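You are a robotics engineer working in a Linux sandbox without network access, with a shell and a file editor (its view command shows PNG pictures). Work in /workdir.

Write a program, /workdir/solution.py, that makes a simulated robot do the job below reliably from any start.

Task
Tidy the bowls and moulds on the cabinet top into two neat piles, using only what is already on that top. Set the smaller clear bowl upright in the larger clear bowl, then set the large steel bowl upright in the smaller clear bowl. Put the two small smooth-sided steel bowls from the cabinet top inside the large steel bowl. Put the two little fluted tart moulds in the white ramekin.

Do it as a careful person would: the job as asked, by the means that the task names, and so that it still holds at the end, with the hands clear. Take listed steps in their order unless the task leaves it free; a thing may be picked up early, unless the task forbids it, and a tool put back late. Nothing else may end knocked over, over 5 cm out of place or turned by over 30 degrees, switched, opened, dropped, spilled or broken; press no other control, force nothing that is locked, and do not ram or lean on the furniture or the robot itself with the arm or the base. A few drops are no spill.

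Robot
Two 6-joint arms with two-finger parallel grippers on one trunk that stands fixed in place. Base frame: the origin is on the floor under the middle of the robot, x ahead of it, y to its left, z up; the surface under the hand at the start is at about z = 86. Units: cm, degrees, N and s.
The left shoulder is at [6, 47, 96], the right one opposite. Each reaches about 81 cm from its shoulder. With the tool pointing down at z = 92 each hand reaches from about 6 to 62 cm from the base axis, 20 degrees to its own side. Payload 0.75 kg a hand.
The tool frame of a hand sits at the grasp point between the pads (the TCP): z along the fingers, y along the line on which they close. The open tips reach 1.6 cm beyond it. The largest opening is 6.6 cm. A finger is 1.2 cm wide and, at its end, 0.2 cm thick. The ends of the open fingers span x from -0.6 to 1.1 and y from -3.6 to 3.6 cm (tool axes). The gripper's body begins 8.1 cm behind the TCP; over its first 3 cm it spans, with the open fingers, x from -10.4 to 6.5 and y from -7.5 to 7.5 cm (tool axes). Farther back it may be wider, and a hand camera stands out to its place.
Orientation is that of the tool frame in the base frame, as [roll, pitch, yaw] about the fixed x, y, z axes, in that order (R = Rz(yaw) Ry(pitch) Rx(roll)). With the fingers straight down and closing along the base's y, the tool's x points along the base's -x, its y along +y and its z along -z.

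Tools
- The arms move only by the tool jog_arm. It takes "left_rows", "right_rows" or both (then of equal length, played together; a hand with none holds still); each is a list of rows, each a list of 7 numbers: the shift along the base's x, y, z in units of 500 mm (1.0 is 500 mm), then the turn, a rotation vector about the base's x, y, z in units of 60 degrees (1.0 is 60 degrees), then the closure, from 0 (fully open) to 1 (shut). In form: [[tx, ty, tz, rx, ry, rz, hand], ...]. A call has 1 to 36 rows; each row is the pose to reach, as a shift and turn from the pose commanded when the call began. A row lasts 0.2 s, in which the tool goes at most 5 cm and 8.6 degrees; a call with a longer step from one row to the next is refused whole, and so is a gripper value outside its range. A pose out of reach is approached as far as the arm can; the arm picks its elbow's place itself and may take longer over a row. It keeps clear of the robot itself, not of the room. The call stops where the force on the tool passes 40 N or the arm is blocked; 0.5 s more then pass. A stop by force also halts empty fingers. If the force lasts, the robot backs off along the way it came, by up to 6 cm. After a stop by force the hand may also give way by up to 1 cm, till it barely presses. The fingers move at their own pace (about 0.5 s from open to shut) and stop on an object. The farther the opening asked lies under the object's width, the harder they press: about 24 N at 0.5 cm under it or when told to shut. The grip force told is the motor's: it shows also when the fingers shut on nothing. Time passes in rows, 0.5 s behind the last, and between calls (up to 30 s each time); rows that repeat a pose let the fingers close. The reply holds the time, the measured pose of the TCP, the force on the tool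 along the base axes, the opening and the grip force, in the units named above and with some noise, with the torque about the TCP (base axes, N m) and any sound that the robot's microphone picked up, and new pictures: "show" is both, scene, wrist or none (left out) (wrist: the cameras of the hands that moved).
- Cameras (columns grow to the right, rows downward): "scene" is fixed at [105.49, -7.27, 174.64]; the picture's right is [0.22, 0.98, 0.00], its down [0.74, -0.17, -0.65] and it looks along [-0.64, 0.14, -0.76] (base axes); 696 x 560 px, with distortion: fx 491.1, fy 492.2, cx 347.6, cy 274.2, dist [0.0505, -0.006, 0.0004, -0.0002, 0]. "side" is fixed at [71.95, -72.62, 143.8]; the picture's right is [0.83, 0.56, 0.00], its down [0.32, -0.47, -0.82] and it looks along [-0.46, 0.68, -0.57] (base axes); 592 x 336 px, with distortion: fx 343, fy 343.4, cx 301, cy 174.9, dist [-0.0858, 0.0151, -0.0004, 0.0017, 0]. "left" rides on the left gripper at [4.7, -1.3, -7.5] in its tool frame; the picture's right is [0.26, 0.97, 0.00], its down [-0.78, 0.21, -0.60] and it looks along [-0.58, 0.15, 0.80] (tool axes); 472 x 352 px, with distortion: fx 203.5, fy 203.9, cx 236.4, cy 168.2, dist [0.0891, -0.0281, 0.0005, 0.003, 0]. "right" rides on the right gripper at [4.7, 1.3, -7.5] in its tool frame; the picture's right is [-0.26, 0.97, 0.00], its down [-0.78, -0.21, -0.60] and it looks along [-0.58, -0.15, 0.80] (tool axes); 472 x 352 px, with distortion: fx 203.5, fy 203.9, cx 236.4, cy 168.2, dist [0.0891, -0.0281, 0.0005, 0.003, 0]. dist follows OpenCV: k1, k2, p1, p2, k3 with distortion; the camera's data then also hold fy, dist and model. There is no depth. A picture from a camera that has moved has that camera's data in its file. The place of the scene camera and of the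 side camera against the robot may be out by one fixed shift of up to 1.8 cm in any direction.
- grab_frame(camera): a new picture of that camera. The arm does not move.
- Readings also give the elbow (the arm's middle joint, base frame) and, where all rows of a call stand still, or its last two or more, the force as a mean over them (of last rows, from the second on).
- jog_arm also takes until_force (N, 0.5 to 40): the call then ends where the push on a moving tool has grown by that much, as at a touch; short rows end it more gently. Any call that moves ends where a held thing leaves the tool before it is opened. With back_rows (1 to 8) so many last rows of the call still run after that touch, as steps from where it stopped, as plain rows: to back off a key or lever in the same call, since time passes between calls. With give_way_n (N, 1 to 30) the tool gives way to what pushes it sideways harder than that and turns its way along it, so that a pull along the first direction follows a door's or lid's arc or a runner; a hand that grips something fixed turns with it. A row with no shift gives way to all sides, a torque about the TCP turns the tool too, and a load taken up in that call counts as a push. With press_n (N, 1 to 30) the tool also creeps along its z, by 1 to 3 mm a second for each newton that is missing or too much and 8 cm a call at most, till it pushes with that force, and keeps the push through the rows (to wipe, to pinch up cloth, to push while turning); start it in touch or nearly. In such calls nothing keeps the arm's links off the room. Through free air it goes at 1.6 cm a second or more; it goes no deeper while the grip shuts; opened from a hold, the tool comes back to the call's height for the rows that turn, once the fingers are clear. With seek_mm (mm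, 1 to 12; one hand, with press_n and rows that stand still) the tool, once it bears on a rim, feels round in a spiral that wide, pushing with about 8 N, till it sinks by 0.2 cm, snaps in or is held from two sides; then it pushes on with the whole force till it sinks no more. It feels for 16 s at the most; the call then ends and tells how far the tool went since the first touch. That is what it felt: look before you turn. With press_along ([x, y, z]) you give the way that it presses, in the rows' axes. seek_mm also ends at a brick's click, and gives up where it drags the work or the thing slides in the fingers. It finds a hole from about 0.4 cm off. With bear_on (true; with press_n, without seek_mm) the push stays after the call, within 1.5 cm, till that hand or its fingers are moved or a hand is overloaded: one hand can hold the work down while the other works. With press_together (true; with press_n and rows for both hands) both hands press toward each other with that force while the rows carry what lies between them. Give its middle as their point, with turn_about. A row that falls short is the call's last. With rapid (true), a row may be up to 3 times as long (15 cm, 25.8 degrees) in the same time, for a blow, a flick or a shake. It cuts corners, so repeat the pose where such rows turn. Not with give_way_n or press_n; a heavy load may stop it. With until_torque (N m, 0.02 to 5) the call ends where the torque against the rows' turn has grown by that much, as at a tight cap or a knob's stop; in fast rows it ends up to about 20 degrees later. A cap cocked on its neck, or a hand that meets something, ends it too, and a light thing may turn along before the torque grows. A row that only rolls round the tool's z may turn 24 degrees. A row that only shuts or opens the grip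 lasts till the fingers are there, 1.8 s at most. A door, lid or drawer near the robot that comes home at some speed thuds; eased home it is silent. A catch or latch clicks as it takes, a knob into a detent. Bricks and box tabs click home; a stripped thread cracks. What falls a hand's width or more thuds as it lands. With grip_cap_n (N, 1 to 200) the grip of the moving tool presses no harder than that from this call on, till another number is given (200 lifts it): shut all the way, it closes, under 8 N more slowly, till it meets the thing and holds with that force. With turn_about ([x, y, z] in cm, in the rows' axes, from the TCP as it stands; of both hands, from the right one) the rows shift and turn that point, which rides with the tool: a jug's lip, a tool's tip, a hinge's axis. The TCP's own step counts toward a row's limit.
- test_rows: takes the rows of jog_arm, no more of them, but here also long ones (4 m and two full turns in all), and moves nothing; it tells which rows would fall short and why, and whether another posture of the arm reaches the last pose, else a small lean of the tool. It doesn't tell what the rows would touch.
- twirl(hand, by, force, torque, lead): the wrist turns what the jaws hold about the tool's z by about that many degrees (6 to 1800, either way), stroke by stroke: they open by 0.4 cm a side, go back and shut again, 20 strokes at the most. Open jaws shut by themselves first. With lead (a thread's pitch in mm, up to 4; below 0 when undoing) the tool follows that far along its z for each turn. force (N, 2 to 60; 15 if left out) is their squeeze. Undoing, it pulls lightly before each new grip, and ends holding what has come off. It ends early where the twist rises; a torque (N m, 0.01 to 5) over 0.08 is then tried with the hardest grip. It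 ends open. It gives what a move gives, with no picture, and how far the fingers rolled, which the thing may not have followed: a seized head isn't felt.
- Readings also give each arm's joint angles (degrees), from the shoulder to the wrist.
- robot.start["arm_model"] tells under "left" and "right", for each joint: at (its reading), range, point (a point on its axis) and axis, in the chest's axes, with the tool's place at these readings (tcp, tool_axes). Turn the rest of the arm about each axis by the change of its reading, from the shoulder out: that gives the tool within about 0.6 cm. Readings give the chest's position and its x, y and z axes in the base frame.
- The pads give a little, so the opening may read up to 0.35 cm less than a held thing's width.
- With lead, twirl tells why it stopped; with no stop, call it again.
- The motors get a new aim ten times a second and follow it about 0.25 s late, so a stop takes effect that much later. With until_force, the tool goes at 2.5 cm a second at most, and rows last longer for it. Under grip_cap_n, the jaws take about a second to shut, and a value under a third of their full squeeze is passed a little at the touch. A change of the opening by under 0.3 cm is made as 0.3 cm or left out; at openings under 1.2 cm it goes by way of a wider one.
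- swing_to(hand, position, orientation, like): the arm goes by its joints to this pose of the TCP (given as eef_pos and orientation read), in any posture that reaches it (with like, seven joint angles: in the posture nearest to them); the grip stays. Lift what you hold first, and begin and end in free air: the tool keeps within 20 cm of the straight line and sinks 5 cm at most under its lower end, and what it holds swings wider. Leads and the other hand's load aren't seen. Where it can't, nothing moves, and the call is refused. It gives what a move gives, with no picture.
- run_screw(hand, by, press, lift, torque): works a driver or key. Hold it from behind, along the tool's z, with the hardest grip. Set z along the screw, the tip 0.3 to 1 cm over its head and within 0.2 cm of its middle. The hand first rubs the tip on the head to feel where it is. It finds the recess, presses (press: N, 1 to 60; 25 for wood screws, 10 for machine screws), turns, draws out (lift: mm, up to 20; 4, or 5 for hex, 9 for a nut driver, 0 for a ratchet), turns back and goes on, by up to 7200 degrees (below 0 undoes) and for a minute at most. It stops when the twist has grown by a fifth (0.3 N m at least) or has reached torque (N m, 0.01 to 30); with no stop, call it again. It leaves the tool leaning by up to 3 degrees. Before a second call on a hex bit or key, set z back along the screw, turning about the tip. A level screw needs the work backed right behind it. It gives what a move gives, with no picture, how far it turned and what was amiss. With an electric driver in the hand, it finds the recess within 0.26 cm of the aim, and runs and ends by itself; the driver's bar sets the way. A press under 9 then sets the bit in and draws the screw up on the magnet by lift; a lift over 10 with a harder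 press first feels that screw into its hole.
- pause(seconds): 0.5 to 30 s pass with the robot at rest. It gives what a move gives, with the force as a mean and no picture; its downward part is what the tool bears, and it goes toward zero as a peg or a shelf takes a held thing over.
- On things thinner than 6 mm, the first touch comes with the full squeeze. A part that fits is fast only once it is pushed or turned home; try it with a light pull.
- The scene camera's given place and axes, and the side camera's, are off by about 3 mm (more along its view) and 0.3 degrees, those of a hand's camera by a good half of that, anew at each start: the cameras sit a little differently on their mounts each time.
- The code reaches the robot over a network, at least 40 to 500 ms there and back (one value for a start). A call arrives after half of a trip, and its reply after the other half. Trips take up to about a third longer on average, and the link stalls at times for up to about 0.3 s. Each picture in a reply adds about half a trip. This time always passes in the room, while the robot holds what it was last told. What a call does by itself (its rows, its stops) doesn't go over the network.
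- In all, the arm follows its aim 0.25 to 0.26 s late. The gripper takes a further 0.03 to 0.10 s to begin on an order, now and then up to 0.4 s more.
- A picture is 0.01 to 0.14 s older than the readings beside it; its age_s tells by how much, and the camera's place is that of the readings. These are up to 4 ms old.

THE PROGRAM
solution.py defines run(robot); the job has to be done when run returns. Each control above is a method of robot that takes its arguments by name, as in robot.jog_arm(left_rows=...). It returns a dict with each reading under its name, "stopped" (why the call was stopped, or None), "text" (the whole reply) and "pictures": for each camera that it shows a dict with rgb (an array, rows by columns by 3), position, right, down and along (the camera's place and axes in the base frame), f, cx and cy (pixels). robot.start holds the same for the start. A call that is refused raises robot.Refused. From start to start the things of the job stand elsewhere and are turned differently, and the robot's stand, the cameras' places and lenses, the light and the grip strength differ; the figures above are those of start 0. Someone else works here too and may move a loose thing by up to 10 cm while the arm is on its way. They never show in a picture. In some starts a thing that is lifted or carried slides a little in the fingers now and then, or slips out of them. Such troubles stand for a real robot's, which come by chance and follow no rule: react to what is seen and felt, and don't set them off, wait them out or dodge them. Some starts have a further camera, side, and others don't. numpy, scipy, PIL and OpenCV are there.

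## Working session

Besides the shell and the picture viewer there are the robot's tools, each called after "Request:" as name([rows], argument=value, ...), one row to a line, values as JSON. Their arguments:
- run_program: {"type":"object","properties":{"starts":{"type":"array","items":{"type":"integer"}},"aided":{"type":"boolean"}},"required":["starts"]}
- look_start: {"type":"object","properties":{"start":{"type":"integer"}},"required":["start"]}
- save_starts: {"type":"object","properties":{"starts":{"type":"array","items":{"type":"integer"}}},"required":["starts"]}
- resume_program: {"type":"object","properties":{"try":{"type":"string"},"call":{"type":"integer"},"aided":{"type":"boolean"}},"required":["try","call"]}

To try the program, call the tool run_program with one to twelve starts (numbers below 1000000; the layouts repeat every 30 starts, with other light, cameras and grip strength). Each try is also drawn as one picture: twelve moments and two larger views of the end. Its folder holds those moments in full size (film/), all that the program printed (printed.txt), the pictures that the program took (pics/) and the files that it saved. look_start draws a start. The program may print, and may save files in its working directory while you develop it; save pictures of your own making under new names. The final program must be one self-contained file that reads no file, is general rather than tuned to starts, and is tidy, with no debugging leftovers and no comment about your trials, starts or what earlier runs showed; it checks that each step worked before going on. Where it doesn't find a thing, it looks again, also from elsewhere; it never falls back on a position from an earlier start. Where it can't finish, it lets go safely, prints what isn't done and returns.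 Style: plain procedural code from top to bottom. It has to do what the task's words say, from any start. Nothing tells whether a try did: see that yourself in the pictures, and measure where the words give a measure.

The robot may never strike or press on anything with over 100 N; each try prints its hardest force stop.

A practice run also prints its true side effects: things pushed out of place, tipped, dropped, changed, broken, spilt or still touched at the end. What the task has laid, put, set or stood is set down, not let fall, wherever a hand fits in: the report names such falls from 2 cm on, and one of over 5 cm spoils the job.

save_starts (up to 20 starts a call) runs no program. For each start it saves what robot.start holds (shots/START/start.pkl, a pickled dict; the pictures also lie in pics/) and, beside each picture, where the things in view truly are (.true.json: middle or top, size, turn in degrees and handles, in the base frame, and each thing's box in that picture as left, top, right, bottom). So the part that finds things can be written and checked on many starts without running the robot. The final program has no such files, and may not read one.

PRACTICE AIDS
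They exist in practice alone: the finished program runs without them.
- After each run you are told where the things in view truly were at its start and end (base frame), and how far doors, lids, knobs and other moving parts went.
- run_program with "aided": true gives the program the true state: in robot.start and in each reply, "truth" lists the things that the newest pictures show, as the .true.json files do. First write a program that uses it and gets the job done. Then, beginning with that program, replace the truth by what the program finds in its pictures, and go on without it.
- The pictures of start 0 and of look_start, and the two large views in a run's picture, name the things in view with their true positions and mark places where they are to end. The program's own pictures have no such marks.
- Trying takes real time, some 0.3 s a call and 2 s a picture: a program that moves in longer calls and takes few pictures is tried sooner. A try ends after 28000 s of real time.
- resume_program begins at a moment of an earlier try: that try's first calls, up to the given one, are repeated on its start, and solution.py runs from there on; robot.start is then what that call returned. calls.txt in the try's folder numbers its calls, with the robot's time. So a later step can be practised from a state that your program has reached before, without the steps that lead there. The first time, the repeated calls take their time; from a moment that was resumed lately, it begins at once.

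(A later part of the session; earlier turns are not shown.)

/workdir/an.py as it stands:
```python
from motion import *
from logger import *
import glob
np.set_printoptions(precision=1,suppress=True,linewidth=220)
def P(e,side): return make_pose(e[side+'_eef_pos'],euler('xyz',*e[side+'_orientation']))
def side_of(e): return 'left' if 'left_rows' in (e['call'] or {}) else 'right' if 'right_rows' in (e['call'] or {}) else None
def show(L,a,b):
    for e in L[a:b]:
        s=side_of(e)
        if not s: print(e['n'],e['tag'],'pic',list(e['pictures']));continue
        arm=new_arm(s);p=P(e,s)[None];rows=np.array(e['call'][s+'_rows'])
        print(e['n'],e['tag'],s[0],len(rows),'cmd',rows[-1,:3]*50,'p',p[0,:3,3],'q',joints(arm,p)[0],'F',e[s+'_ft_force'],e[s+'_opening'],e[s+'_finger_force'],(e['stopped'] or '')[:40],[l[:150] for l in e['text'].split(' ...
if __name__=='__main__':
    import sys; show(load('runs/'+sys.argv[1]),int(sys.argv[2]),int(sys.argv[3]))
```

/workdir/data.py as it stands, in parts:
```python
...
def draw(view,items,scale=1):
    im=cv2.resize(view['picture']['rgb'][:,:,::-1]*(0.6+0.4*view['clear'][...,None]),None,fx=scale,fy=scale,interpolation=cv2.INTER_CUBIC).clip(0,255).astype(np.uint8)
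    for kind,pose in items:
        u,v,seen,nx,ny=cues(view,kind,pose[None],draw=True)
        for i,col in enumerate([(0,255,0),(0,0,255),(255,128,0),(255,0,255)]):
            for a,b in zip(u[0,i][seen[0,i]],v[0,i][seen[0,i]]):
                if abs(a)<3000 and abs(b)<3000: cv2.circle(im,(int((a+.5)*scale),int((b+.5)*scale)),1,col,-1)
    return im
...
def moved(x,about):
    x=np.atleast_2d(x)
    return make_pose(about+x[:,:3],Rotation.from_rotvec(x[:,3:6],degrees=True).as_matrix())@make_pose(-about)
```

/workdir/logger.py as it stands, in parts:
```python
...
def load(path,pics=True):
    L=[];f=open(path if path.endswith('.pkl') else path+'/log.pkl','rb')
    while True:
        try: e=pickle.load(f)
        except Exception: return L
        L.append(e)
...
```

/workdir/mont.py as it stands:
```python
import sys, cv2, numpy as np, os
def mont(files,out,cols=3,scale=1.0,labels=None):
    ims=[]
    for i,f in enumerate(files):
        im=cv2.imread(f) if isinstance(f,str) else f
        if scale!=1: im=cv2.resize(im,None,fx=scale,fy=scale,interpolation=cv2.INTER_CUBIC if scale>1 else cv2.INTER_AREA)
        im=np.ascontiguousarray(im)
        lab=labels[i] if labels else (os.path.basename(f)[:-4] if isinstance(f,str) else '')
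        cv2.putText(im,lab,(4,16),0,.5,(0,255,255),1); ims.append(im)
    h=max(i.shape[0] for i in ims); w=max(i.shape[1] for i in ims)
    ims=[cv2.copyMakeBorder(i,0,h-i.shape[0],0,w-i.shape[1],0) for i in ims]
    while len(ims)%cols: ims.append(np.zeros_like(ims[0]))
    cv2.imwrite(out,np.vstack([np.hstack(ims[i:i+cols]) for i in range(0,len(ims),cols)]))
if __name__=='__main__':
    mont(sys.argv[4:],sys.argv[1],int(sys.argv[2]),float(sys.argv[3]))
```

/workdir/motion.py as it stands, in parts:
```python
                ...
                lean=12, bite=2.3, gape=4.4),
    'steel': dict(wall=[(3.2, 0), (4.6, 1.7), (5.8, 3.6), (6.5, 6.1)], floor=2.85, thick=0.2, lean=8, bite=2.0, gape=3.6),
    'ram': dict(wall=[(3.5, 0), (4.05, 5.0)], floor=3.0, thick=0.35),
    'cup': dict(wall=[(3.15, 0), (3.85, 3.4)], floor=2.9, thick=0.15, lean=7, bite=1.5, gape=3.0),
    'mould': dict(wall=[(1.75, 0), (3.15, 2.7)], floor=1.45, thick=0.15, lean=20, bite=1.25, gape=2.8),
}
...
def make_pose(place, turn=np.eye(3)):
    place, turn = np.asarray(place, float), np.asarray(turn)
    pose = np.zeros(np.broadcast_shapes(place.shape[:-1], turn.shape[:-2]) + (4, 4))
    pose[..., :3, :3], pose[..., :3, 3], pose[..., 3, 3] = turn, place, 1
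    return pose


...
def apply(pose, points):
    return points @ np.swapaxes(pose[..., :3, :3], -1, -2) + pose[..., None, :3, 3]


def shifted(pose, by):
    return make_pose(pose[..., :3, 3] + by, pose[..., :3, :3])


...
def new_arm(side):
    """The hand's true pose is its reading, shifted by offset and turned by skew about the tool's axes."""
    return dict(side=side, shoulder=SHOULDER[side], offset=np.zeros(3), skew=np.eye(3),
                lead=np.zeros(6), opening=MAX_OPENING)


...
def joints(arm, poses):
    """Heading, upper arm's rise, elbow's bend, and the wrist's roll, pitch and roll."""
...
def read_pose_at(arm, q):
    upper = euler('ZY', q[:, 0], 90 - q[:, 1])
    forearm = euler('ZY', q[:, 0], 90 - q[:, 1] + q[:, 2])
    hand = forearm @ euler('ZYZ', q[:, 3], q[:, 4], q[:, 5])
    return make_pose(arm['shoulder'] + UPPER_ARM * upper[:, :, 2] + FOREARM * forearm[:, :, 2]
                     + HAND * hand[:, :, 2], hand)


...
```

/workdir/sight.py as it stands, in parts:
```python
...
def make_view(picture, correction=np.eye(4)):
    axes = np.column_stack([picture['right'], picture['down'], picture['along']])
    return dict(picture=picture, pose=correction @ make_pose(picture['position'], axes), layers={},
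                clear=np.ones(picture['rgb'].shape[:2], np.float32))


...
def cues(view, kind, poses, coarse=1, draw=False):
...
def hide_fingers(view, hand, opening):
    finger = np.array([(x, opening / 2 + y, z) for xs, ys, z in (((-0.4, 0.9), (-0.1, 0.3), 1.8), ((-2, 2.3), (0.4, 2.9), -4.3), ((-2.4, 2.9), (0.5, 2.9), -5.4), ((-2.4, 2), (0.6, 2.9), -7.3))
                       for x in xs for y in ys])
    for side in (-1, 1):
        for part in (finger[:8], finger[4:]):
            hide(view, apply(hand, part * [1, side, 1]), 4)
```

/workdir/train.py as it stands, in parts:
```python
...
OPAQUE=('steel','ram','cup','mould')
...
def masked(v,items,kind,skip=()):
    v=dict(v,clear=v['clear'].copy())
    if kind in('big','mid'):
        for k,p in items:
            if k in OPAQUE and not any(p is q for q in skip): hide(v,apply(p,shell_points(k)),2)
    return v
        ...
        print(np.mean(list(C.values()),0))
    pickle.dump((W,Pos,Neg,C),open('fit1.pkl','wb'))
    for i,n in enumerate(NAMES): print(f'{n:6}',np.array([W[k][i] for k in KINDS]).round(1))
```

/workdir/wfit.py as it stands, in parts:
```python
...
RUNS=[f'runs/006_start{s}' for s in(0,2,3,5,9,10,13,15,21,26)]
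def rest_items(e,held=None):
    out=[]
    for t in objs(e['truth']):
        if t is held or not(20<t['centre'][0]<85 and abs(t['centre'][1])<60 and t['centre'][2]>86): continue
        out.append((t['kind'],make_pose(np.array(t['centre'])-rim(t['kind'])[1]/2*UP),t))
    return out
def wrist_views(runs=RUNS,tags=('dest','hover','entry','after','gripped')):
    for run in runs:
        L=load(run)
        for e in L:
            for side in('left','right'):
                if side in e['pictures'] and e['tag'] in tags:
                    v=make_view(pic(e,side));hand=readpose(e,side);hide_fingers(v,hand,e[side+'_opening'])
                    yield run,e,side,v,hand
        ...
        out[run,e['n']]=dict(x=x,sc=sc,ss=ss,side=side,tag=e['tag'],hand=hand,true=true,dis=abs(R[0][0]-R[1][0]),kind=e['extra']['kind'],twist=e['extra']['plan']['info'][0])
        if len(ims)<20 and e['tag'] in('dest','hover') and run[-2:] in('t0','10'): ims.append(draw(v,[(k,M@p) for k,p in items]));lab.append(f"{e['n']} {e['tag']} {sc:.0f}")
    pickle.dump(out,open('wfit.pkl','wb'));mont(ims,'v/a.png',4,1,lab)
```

View /workdir/v/a.png

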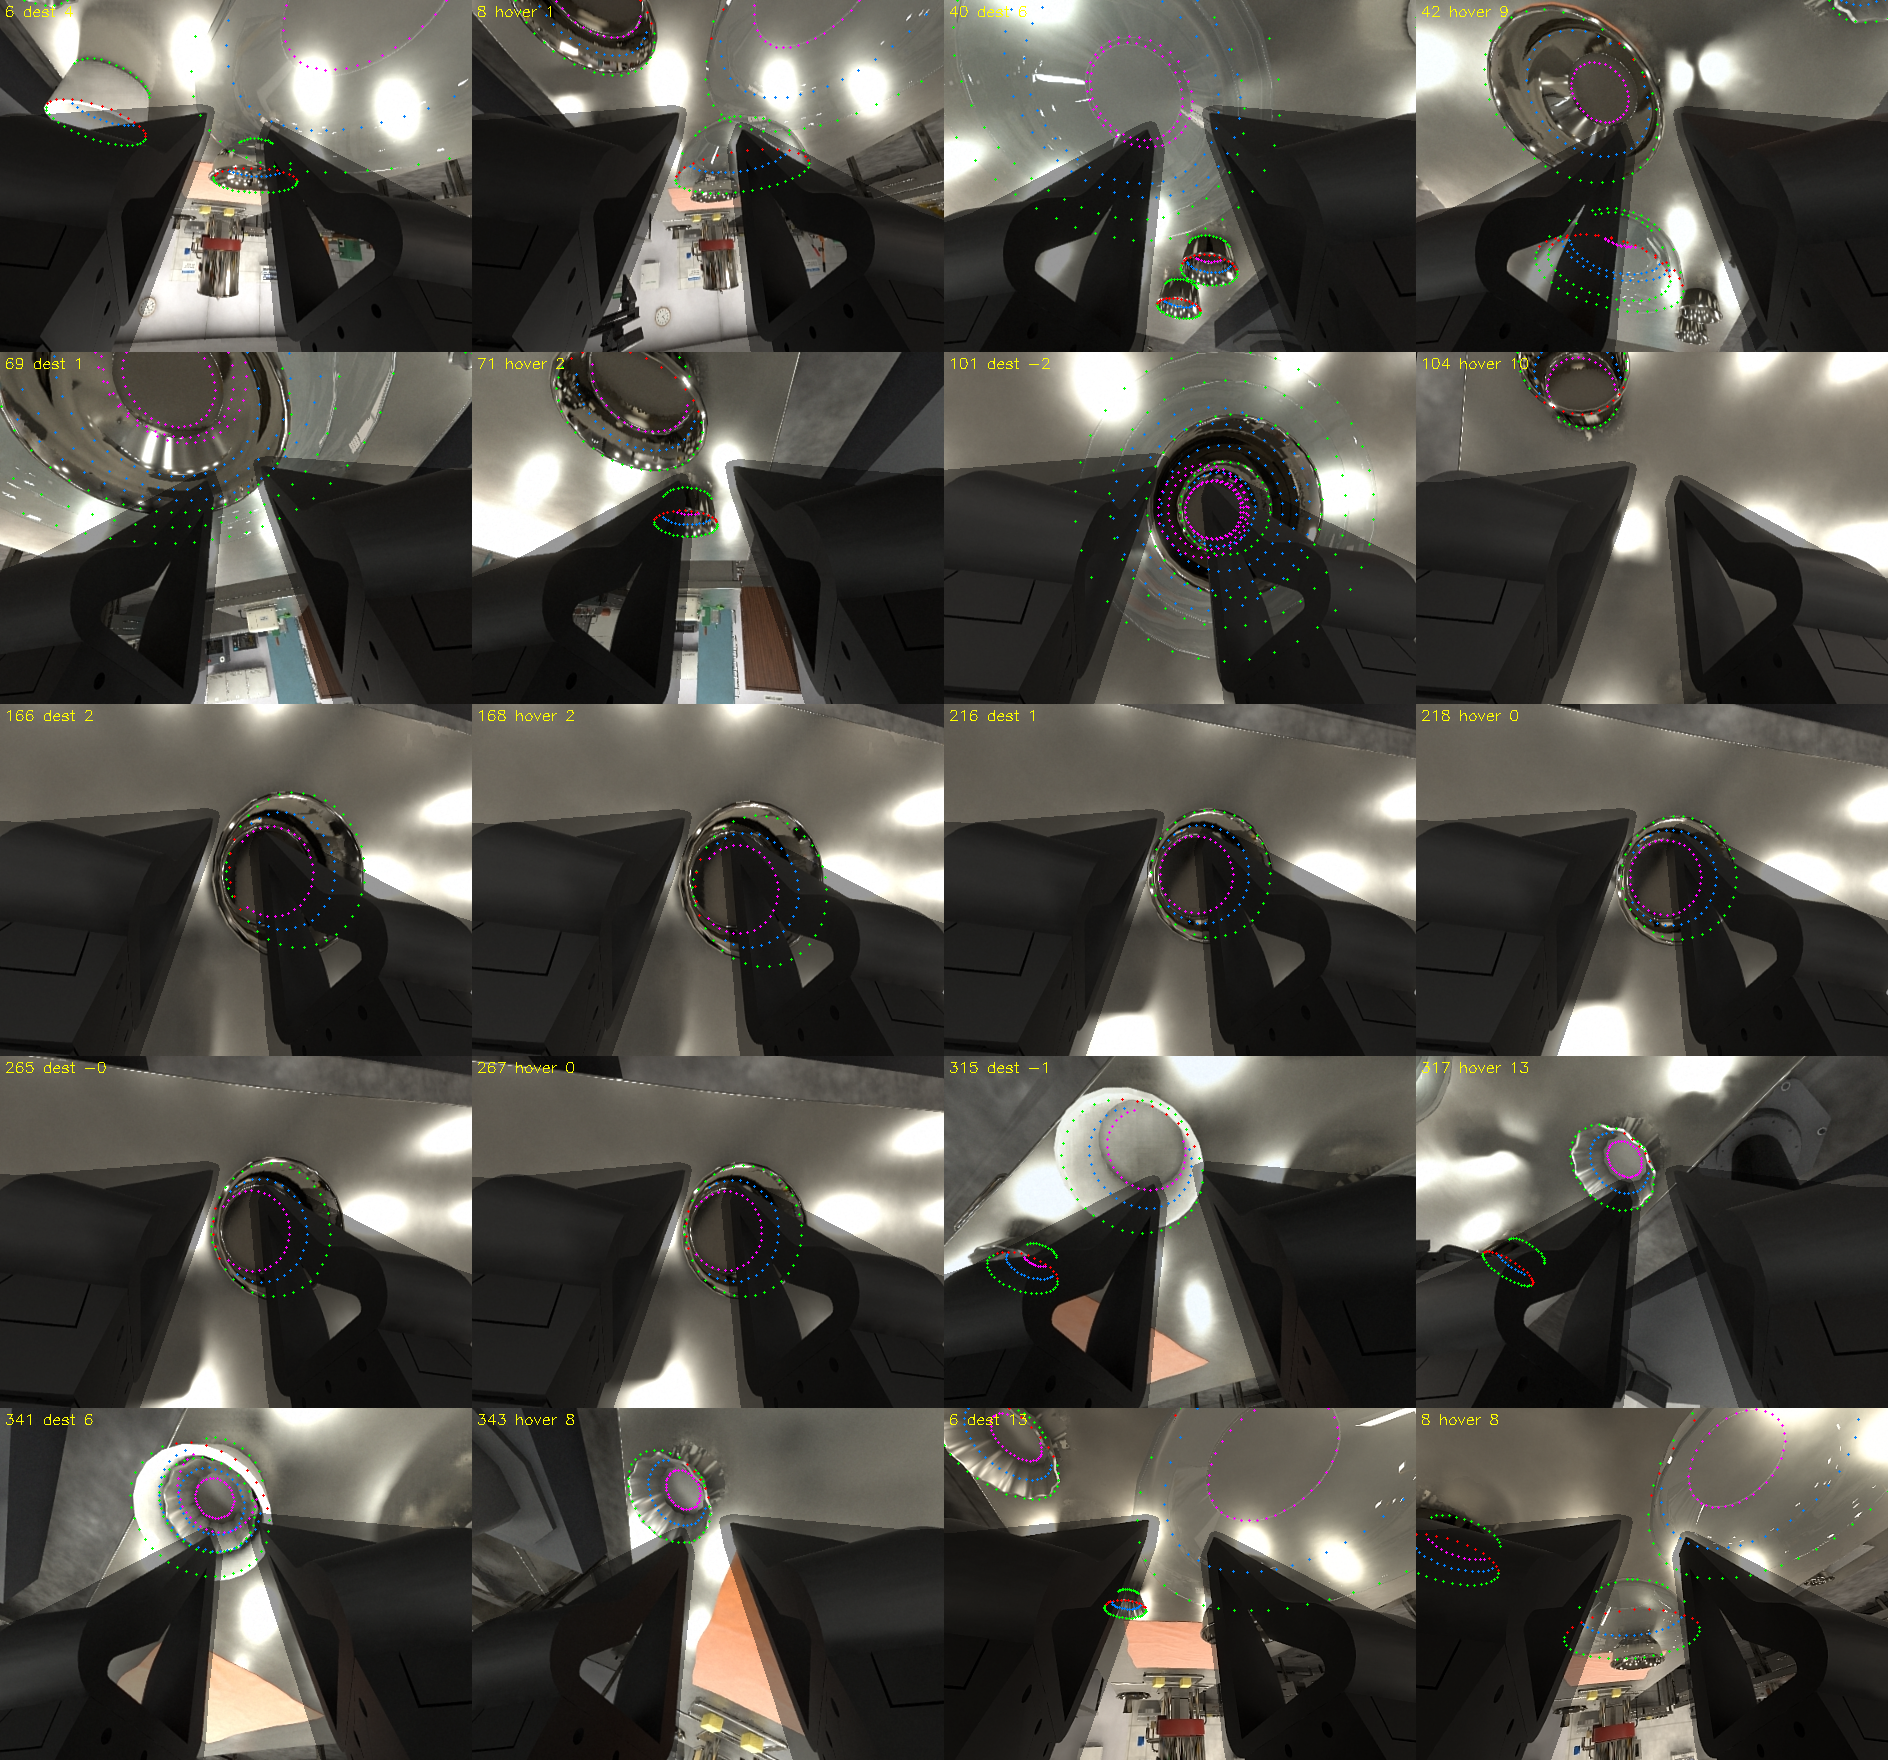

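```bash
cd /workdir && cat > /tmp/g4.py <<'E'
import sys; sys.path.insert(0,'/workdir')
from wfit import *
from mont import mont
ims=[];lab=[]
for run,e,side,v,hand in wrist_views(RUNS[:1]):
    if e['n'] in(6,40,42,71,101,166,315,317,341,80,324,50):
        im=v['picture']['rgb'][:,:,::-1].copy()
        for k,p,t in rest_items(e):
            b=t['box'];cv2.rectangle(im,tuple(b[:2]),tuple(b[2:]),(0,255,0));cv2.putText(im,k,(b[0],b[1]+12),0,.4,(0,0,255))
        ims.append(im);lab.append(str(e['n']))
mont(ims,'v/a.png',4,1,lab)
E
python3 /tmp/g4.py
```

```text
Traceback (most recent call last):
  File "/tmp/g4.py", line 9, in <module>
    b=t['box'];cv2.rectangle(im,tuple(b[:2]),tuple(b[2:]),(0,255,0));cv2.putText(im,k,(b[0],b[1]+12),0,.4,(0,0,255))
      ~^^^^^^^
KeyError: 'box'
```

View /workdir/v/a.png

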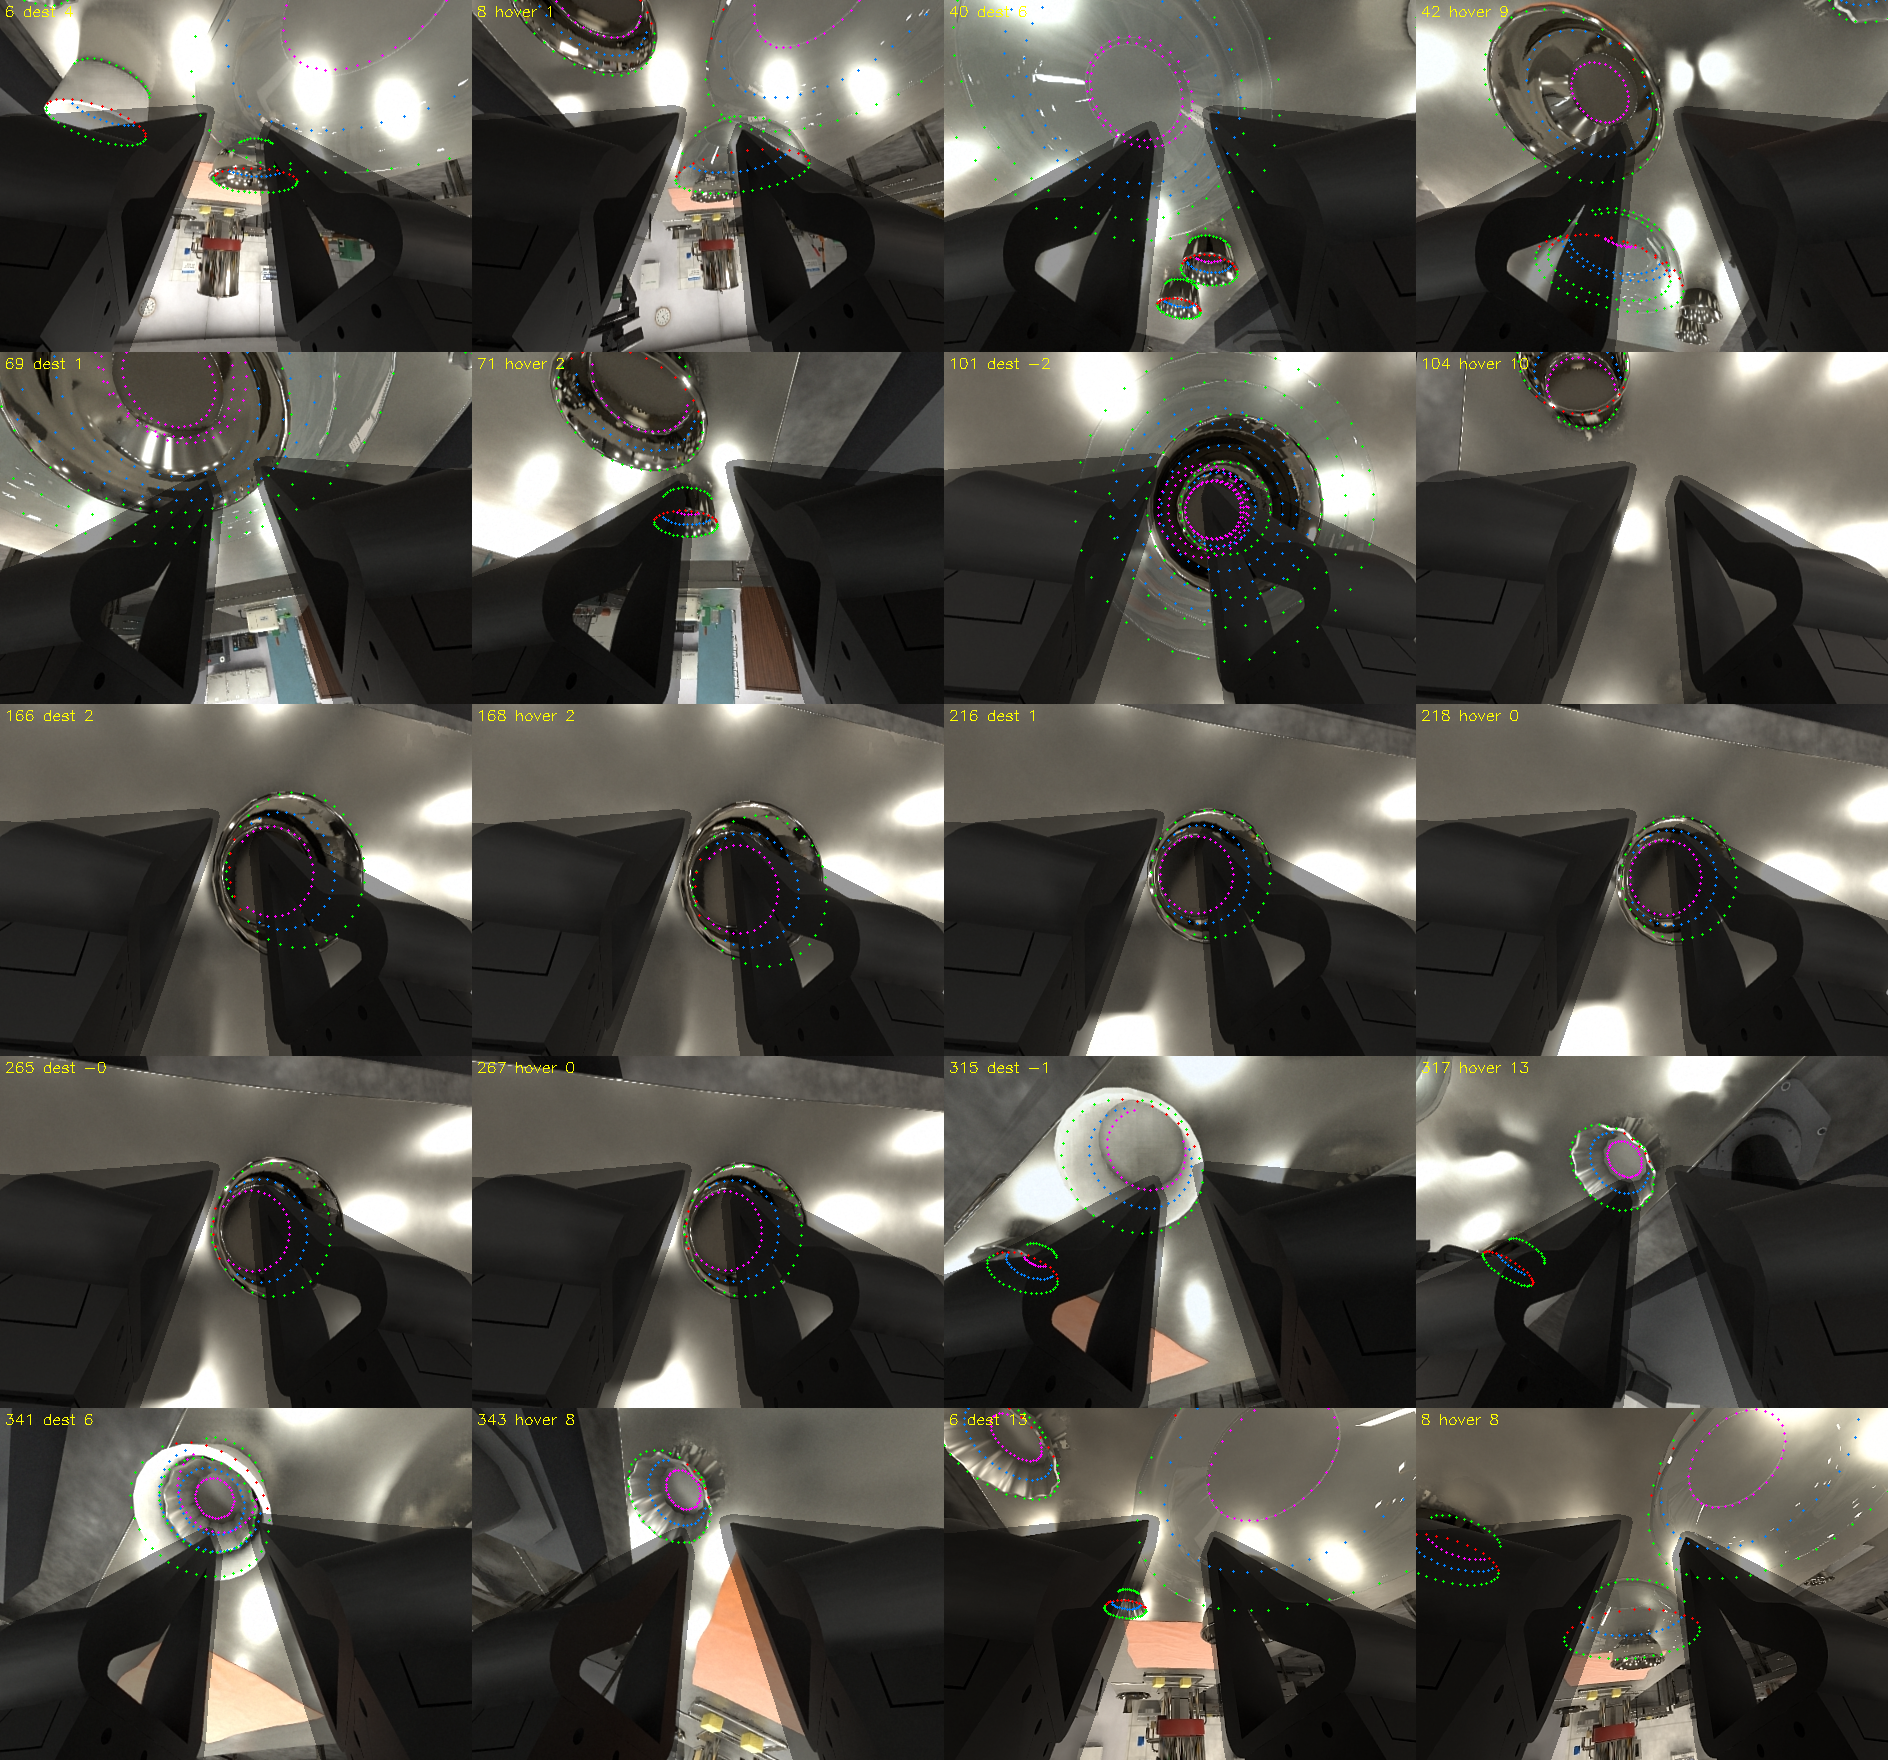

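```bash
cd /workdir && cat > /tmp/g5.py <<'E'
import sys; sys.path.insert(0,'/workdir')
from wfit import *
from mont import mont
W=pickle.load(open('fit1.pkl','rb'))[0];O=pickle.load(open('wfit.pkl','rb'));rng=np.random.default_rng(0);out={};ims=[];lab=[]
def wv(**k):
    w=np.zeros(len(NAMES))
    for a,x in k.items(): w[NAMES.index(a)]=x
    return w
Ws={k:wv(o1=-15,oal=16,oE=14,oEout=-12,ral=8,fal=6,fE=3) for k in KINDS}
Ws['ram']=wv(o1=-20,oal=16,oE=14,oEout=-4,ral=8,fal=3,ostep=4)
for k in('big','mid'): Ws[k]=wv(o1=-12,oal=14,oE=8,oEout=-6,ral=8,fal=10,otint=8,fline=6,f1=-2)
for run,e,side,v,hand in wrist_views():
    if (run,e['n']) not in O: continue
    o=O[run,e['n']];allit=[(k,p) for k,p,t in rest_items(e)]
    items=[(k,p) for k,p,t in rest_items(e) if t['tilt']<3 and np.linalg.norm(p[:2,3]-hand[:2,3])<50]
    c=hand[:3,3];sig=np.array([.7,.7,.7,3,3,3]);M=moved(o['x'],c)[0];vs={k:masked(v,[(k,M@p) for k,p in allit],k) for k in KINDS}
    items=[(k,p) for k,p in items if cues(vs[k],k,(M@p)[None])[0,0]>.1]
    if not items: continue
    f=lambda X:sum(cues(vs[k],k,moved(X,c)@p,.5)@Ws[k] for k,p in items)*2-.5*((X/sig)**2).sum(1)
    R=[]
    for x0,s in((o['x'],.45),(np.zeros(6),.9)):
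        sc,x=cem(lambda X:f(X+x0),sig*s,rng,200,14,1200);R.append((sc,x+x0))
    sc,x=max(R,key=lambda r:r[0]);M=moved(x,c)[0]
    ss=[(k,round(float((cues(vs[k],k,(M@p)[None],.5)@Ws[k])[0]),1),round(float(cues(vs[k],k,(M@p)[None])[0,0]),2)) for k,p in items]
    out[run,e['n']]=dict(o,x=x,sc=sc,ss=ss,true=np.linalg.inv(M)@hand,dis=abs(R[0][0]-R[1][0]))
    if len(ims)<15 and e['tag'] in('dest','hover','entry') and o['twist']==0 and e['n']%2: ims.append(draw(v,[(k,M@p) for k,p in items],2)[:400,150:790]);lab.append(f"{e['n']} {e['tag']} {sc:.0f}")
pickle.dump(out,open('wfit2.pkl','wb'));mont(ims,'v/a.png',3,1,lab)
E
time python3 /tmp/g5.py
```

```text
real	1m3.900s
user	1m5.594s
sys	0m1.146s
```

View /workdir/v/a.png

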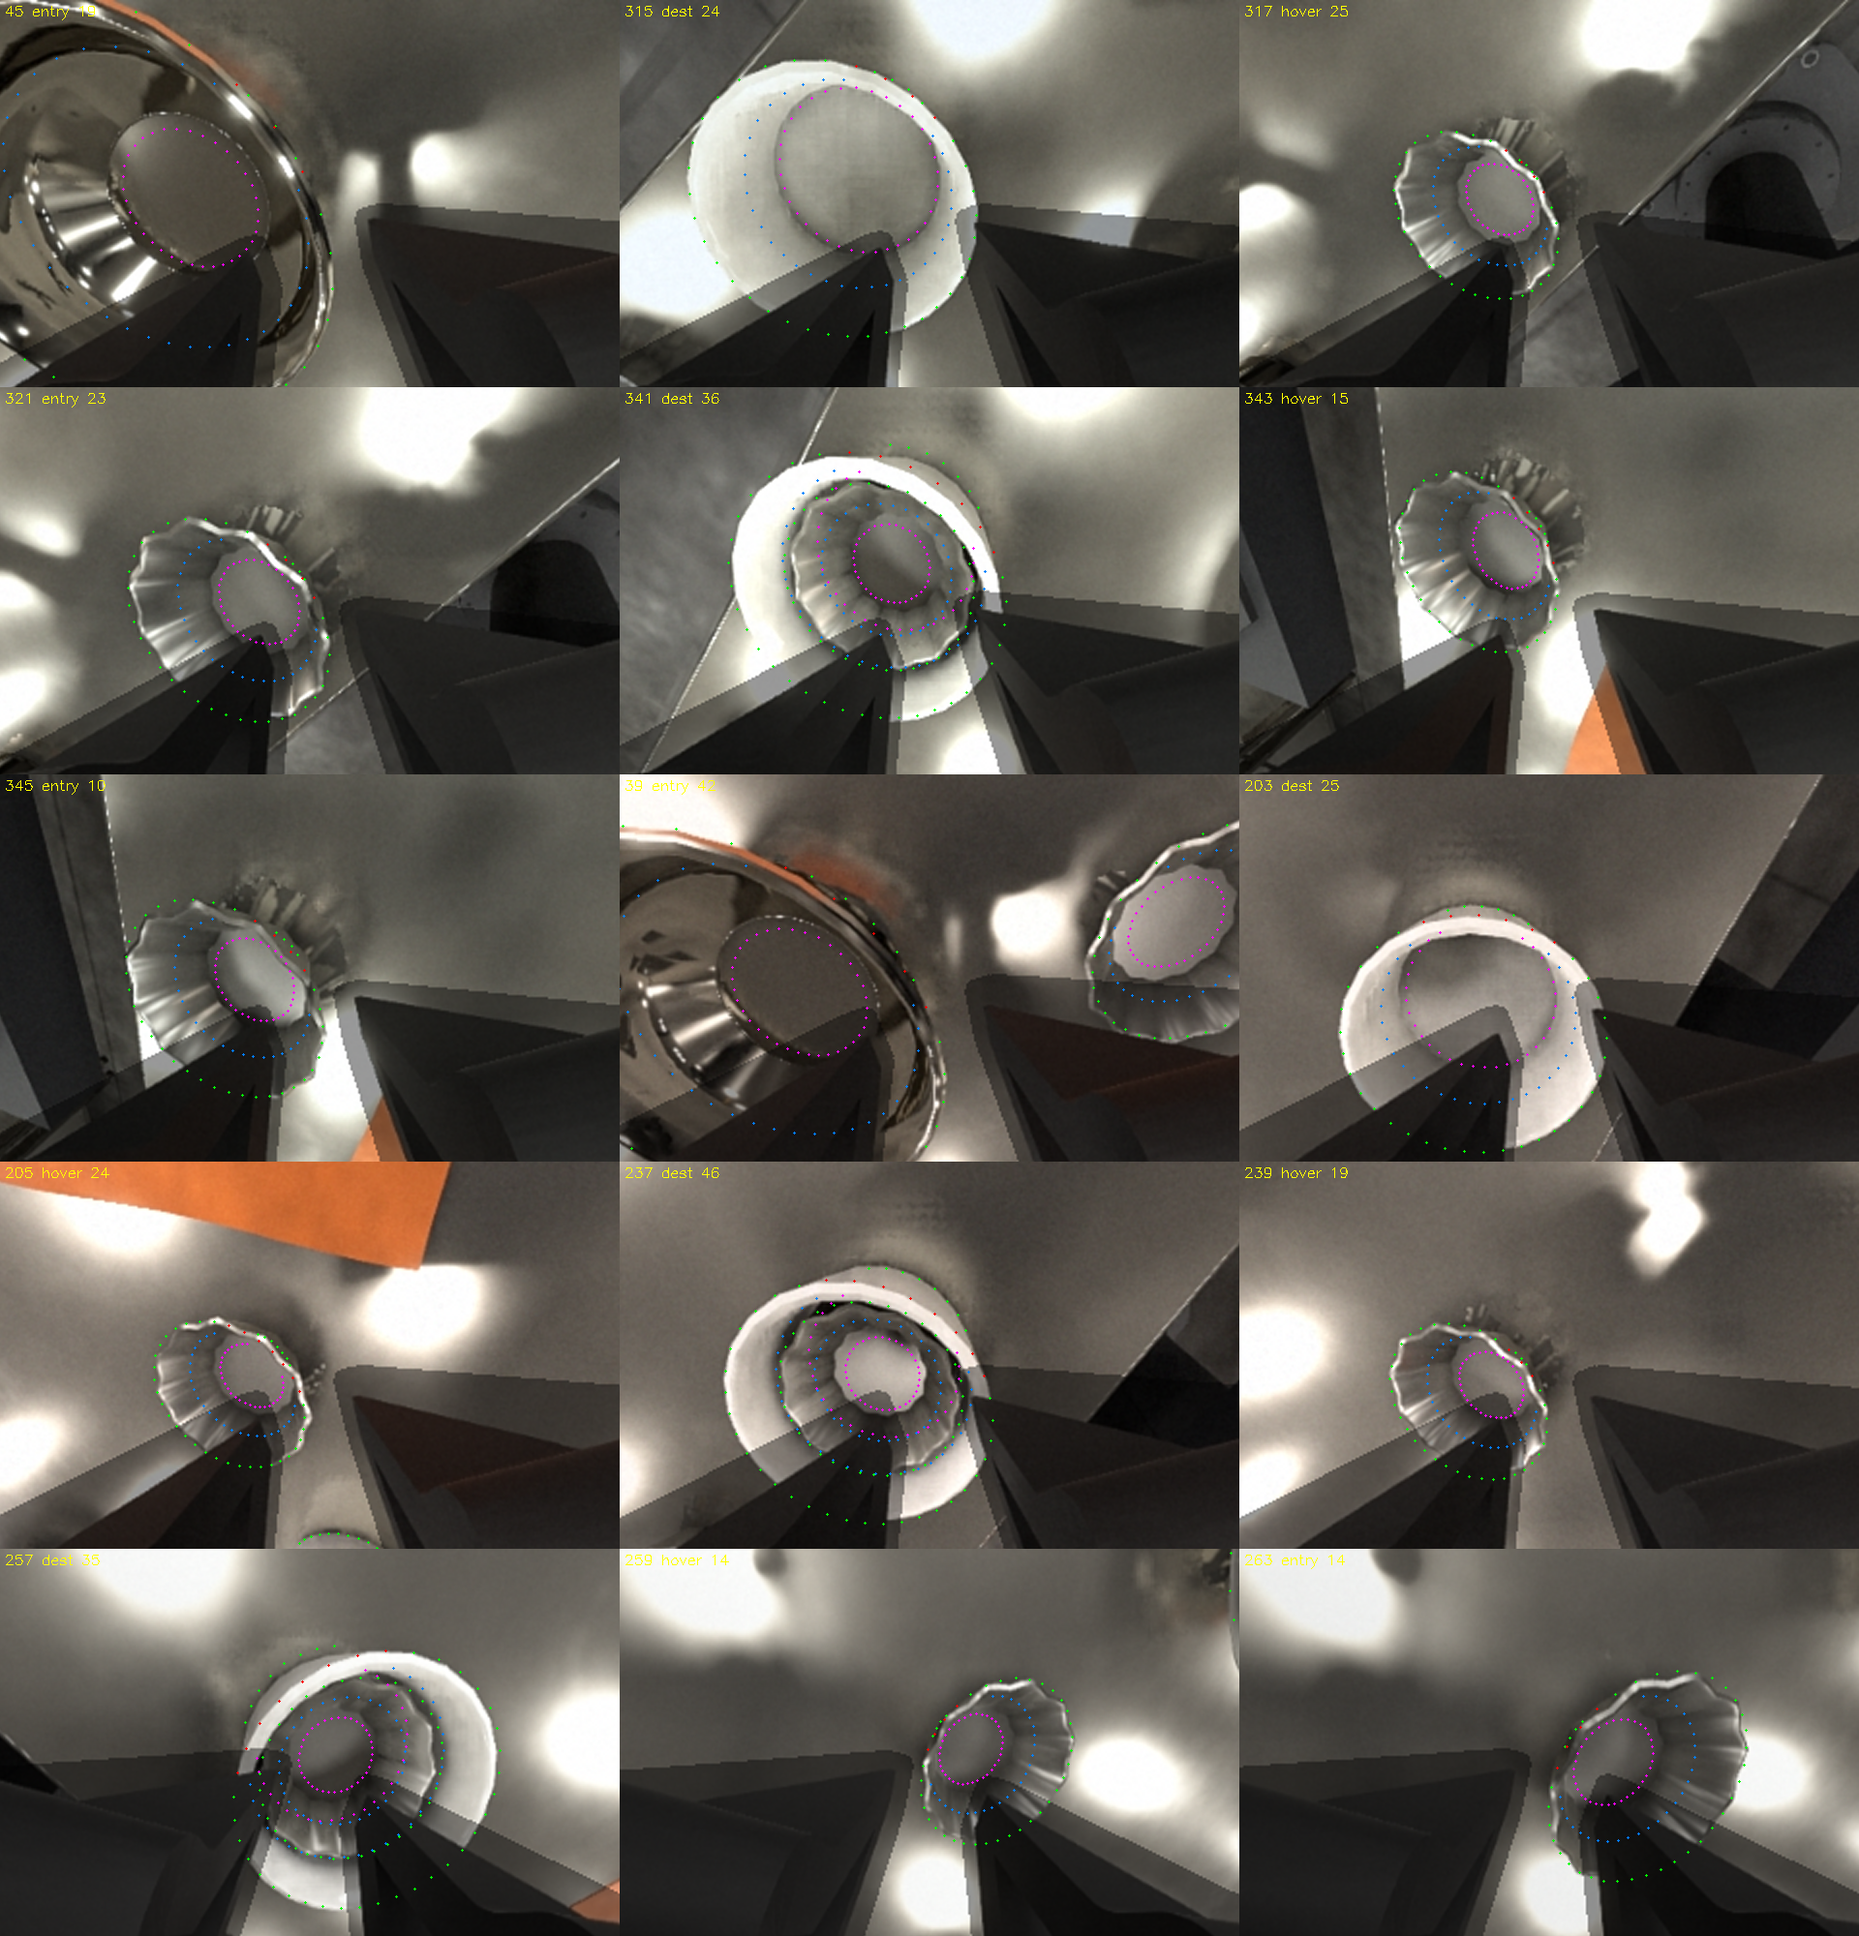

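```bash
cd /workdir && sed -i "s/floor=2.85/floor=3.15/; s/floor=1.45/floor=1.7/; s/(4.05, 5.0)\], floor=3.0/(4.05, 5.0)], floor=3.1/; s/(1.75, 0), (3.15, 2.7)/(1.85, 0), (3.1, 2.7)/" motion.py && python3 /tmp/g5.py && cat > /tmp/g6.py <<'E'
import sys; sys.path.insert(0,'/workdir')
from wfit import *
O=pickle.load(open(sys.argv[1],'rb'))
for run in RUNS:
  for side in('left','right'):
    rows=[]
    for (r,n),o in O.items():
        if r!=run or o['side']!=side: continue
        good=[s for s in o['ss'] if s[1]>2.5 and s[2]>.3]
        if len(good)<2 or (len(good)==2 and {g[0] for g in good} in({'big','mid'},{'ram','mould'},{'steel','cup'},{'steel','mid'},{'steel','big'})): continue
        d=np.linalg.inv(o['hand'])@o['true'];q=joints(new_arm(side),o['hand'][None])[0]
        rows.append(f"  {n:3} {o['tag']:7} off {(o['true']-o['hand'])[:3,3].round(1)} tool {d[:3,3].round(1)} skew {Rotation.from_matrix(d[:3,:3]).as_rotvec(degrees=True).round(1)} q {q.round()} {len(good)}")
    if len(rows)>3 and run[-2:] in sys.argv[2:]: print(run,side);print('\n'.join(rows[:11]))
E
python3 /tmp/g6.py wfit2.pkl t0 t3 t5 13 15 21
```

```text
runs/006_start0 right
   40 dest    off [-0.1  0.2 -0.4] tool [-0.2  0.1  0.4] skew [1.1 1.8 0.8] q [ 42.  37.  32.  -2.  90. -81.] 2
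   64 after   off [-0.   0.3 -0.2] tool [-0.2 -0.1  0.2] skew [0.2 1.9 0.6] q [ 41.  41.  35.  -1.  89. -80.] 3
   71 hover   off [ 0.2 -0.1 -0.2] tool [ 0.2 -0.1  0.1] skew [-0.7  0.9  0.8] q [ 61.  31.  28.  11.  67. -40.] 2
   76 entry   off [ 0.   0.2 -0.2] tool [-0.1 -0.   0.3] skew [-1.1  1.2  1. ] q [ 61.  31.  35.  13.  59. -43.] 2
runs/006_start13 right
   38 dest    off [ 0.  -0.  -0.6] tool [0.3 0.  0.5] skew [ 1.1  1.5 -3.1] q [ 45.  20.   5.  10.  76. -25.] 3
   40 hover   off [ 0.2  0.3 -0.6] tool [ 0.  -0.2  0.7] skew [-1.6  2.6 -4.7] q [ 25.  63.  76.  27.  60. -76.] 2
   43 entry   off [-0.3 -0.2 -0.5] tool [0.3 0.4 0.3] skew [-0.   2.6 -3.5] q [ 26.  60.  80.  27.  54. -80.] 2
   64 after   off [ 0.  -0.1 -0.7] tool [0.4 0.1 0.6] skew [ 1.   1.6 -2.6] q [ 43.  23.   2.  12.  80. -42.] 3
runs/006_start15 right
   37 hover   off [ 0.4 -0.  -0.3] tool [ 0.2 -0.3  0.3] skew [-2.6  2.1 -0.4] q [ 17.  44.  46.  26.  73. -79.] 2
  311 dest    off [ 0.3  0.2 -0.5] tool [-0.1 -0.4  0.4] skew [-2.   1.9 -0.4] q [ 27.  49.  58.   0.  87. -83.] 4
  334 after   off [ 0.2  0.2 -0.4] tool [-0.1 -0.3  0.4] skew [-2.3  1.9 -0.2] q [ 27.  54.  63.   2.  83. -82.] 4
  339 dest    off [ 0.4  0.2 -0.5] tool [-0.1 -0.5  0.5] skew [-2.7  1.6 -0.6] q [ 28.  55.  67.   1.  79. -79.] 4
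```

```bash
cd /workdir && cat > /tmp/g7.py <<'E'
import sys; sys.path.insert(0,'/workdir')
from wfit import *
from scipy.optimize import least_squares
O=pickle.load(open(sys.argv[1],'rb'))
res={m:[] for m in 'none base tool joint'.split()}
for run in RUNS:
  L=load(run)
  for side in('left','right'):
    obs=[]
    for (r,n),o in O.items():
        if r!=run or o['side']!=side: continue
        e=L[n];v=make_view(pic(e,side));hide_fingers(v,o['hand'],e[side+'_opening']);M=o['hand']@np.linalg.inv(o['true'])
        for k,p,t in rest_items(e):
            if k not in OPAQUE or t['tilt']>3 or np.linalg.norm(p[:2,3]-o['hand'][:2,3])>30: continue
            c=cues(v,k,(M@p)[None],.5)[0]
            if c[0]>.45 and c[1]/c[0]>.55:
                w=p[:3,3]+UP*rim(k)[1]*.8;loc=apply(np.linalg.inv(o['true']),w[None])[0];ray=w-o['true'][:3,3]-o['true'][:3,:3]@[4.7,0,-7.5]
                obs.append((o['hand'],loc,w,ray/np.linalg.norm(ray),n))
    if len(obs)<10: continue
    H,loc,w,ray,ns=map(np.array,zip(*obs));arm=new_arm(side);q=joints(arm,H);base=np.linalg.inv(read_pose_at(arm,q))@H
    def model(x,m):
        S=make_pose(x[:3]*(m=='tool'),Rotation.from_rotvec(x[3:6],degrees=True).as_matrix())
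        T=H if m!='joint' else read_pose_at(arm,q+x[6:])@base
        T=shifted(T@S,x[:3]*(m in('base','joint')));d=np.einsum('nij,nj->ni',T[:,:3,:3],loc)+T[:,:3,3]-w
        return d-.8*ray*(d*ray).sum(1,keepdims=True)
    s=f'{run[9:]} {side[0]} n={len(obs)}'
    for m in res:
        x=np.zeros(12) if m=='none' else least_squares(lambda x:np.r_[model(x,m).ravel()/.2,x/np.r_[[.7]*3,[3]*3,[1]*6]],np.zeros(12),loss='soft_l1').x
        d=np.linalg.norm(model(x,m),axis=1);res[m]+=list(d);s+=f' | {m} {np.median(d):.2f}/{np.percentile(d,90):.2f}'
        if m=='base': s+=f' {x[:3].round(1)} {x[3:6].round(1)}'
    print(s)
for m in res: print(m,np.percentile(res[m],[50,90,97]))
E
python3 /tmp/g7.py wfit2.pkl
```

```text
start0 l n=23 | none 0.52/0.91 | base 0.26/0.44 [-0.2 -0.4  0. ] [-0.8 -1.3 -0.5] | tool 0.34/0.94 | joint 0.23/0.49
start0 r n=20 | none 0.23/0.56 | base 0.31/0.44 [ 0.1 -0.  -0.1] [0.  0.9 0.4] | tool 0.21/0.49 | joint 0.13/0.26
start2 l n=32 | none 0.60/1.74 | base 0.45/0.77 [0.2 0.2 0.1] [-0.8  2.9  4.4] | tool 0.49/0.73 | joint 0.20/0.52
start2 r n=16 | none 1.04/1.38 | base 0.16/0.28 [ 0.5 -0.6 -0.2] [-5.7 -0.4  2.3] | tool 0.16/0.36 | joint 0.09/0.19
start3 r n=23 | none 0.44/0.67 | base 0.25/0.35 [-0.2  0.3  0.5] [0.4 0.8 0.6] | tool 0.35/0.67 | joint 0.14/0.29
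start5 r n=25 | none 0.90/1.17 | base 0.24/0.60 [-0.1  0.8  0.3] [ 1.3  0.6 -0.4] | tool 0.45/1.13 | joint 0.17/0.30
start9 r n=26 | none 0.37/0.87 | base 0.26/0.50 [ 0.3 -0.3  0. ] [ 0.5 -2.1 -1.6] | tool 0.19/0.66 | joint 0.18/0.26
start10 l n=16 | none 0.45/0.73 | base 0.21/0.29 [-0.1  0.4 -0. ] [-0.7  0.1 -2.3] | tool 0.23/0.40 | joint 0.13/0.21
start10 r n=18 | none 0.86/1.45 | base 0.19/0.42 [ 0.1 -0.3 -0.8] [-2.9 -1.4 -4.3] | tool 0.19/0.56 | joint 0.12/0.26
start13 l n=10 | none 0.44/1.07 | base 0.22/0.50 [-0.   0.2  0.5] [ 1.  -3.6 -3.8] | tool 0.24/0.48 | joint 0.17/0.35
start13 r n=14 | none 0.50/1.26 | base 0.32/0.51 [ 0.2 -0.4 -0.4] [ 1.2  0.5 -4.1] | tool 0.22/0.79 | joint 0.16/0.29
start15 l n=18 | none 0.49/1.21 | base 0.24/0.47 [-0.2 -0.4 -0.5] [-1.3 -0.9 -6.1] | tool 0.37/0.64 | joint 0.21/0.32
start15 r n=22 | none 0.30/0.51 | base 0.19/0.40 [ 0.   0.1 -0.4] [-0.5  1.3 -1.1] | tool 0.18/0.43 | joint 0.15/0.38
start21 r n=24 | none 0.37/0.81 | base 0.27/0.57 [-0.2  0.1  0.1] [-0.7 -0.2  2.6] | tool 0.23/0.67 | joint 0.13/0.26
start26 l n=16 | none 1.01/1.21 | base 0.38/0.62 [-0.4 -0.7 -0.2] [-0.3 -1.7 -1.7] | tool 0.67/1.08 | joint 0.17/0.29
start26 r n=16 | none 0.45/0.78 | base 0.13/0.36 [-0.3  0.1 -0.3] [-0.6 -3.2  3.3] | tool 0.29/0.62 | joint 0.14/0.30
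none [0.5 1.2 1.6]
base [0.2 0.6 0.8]
tool [0.3 0.7 1.1]
joint [0.2 0.3 0.5]
```

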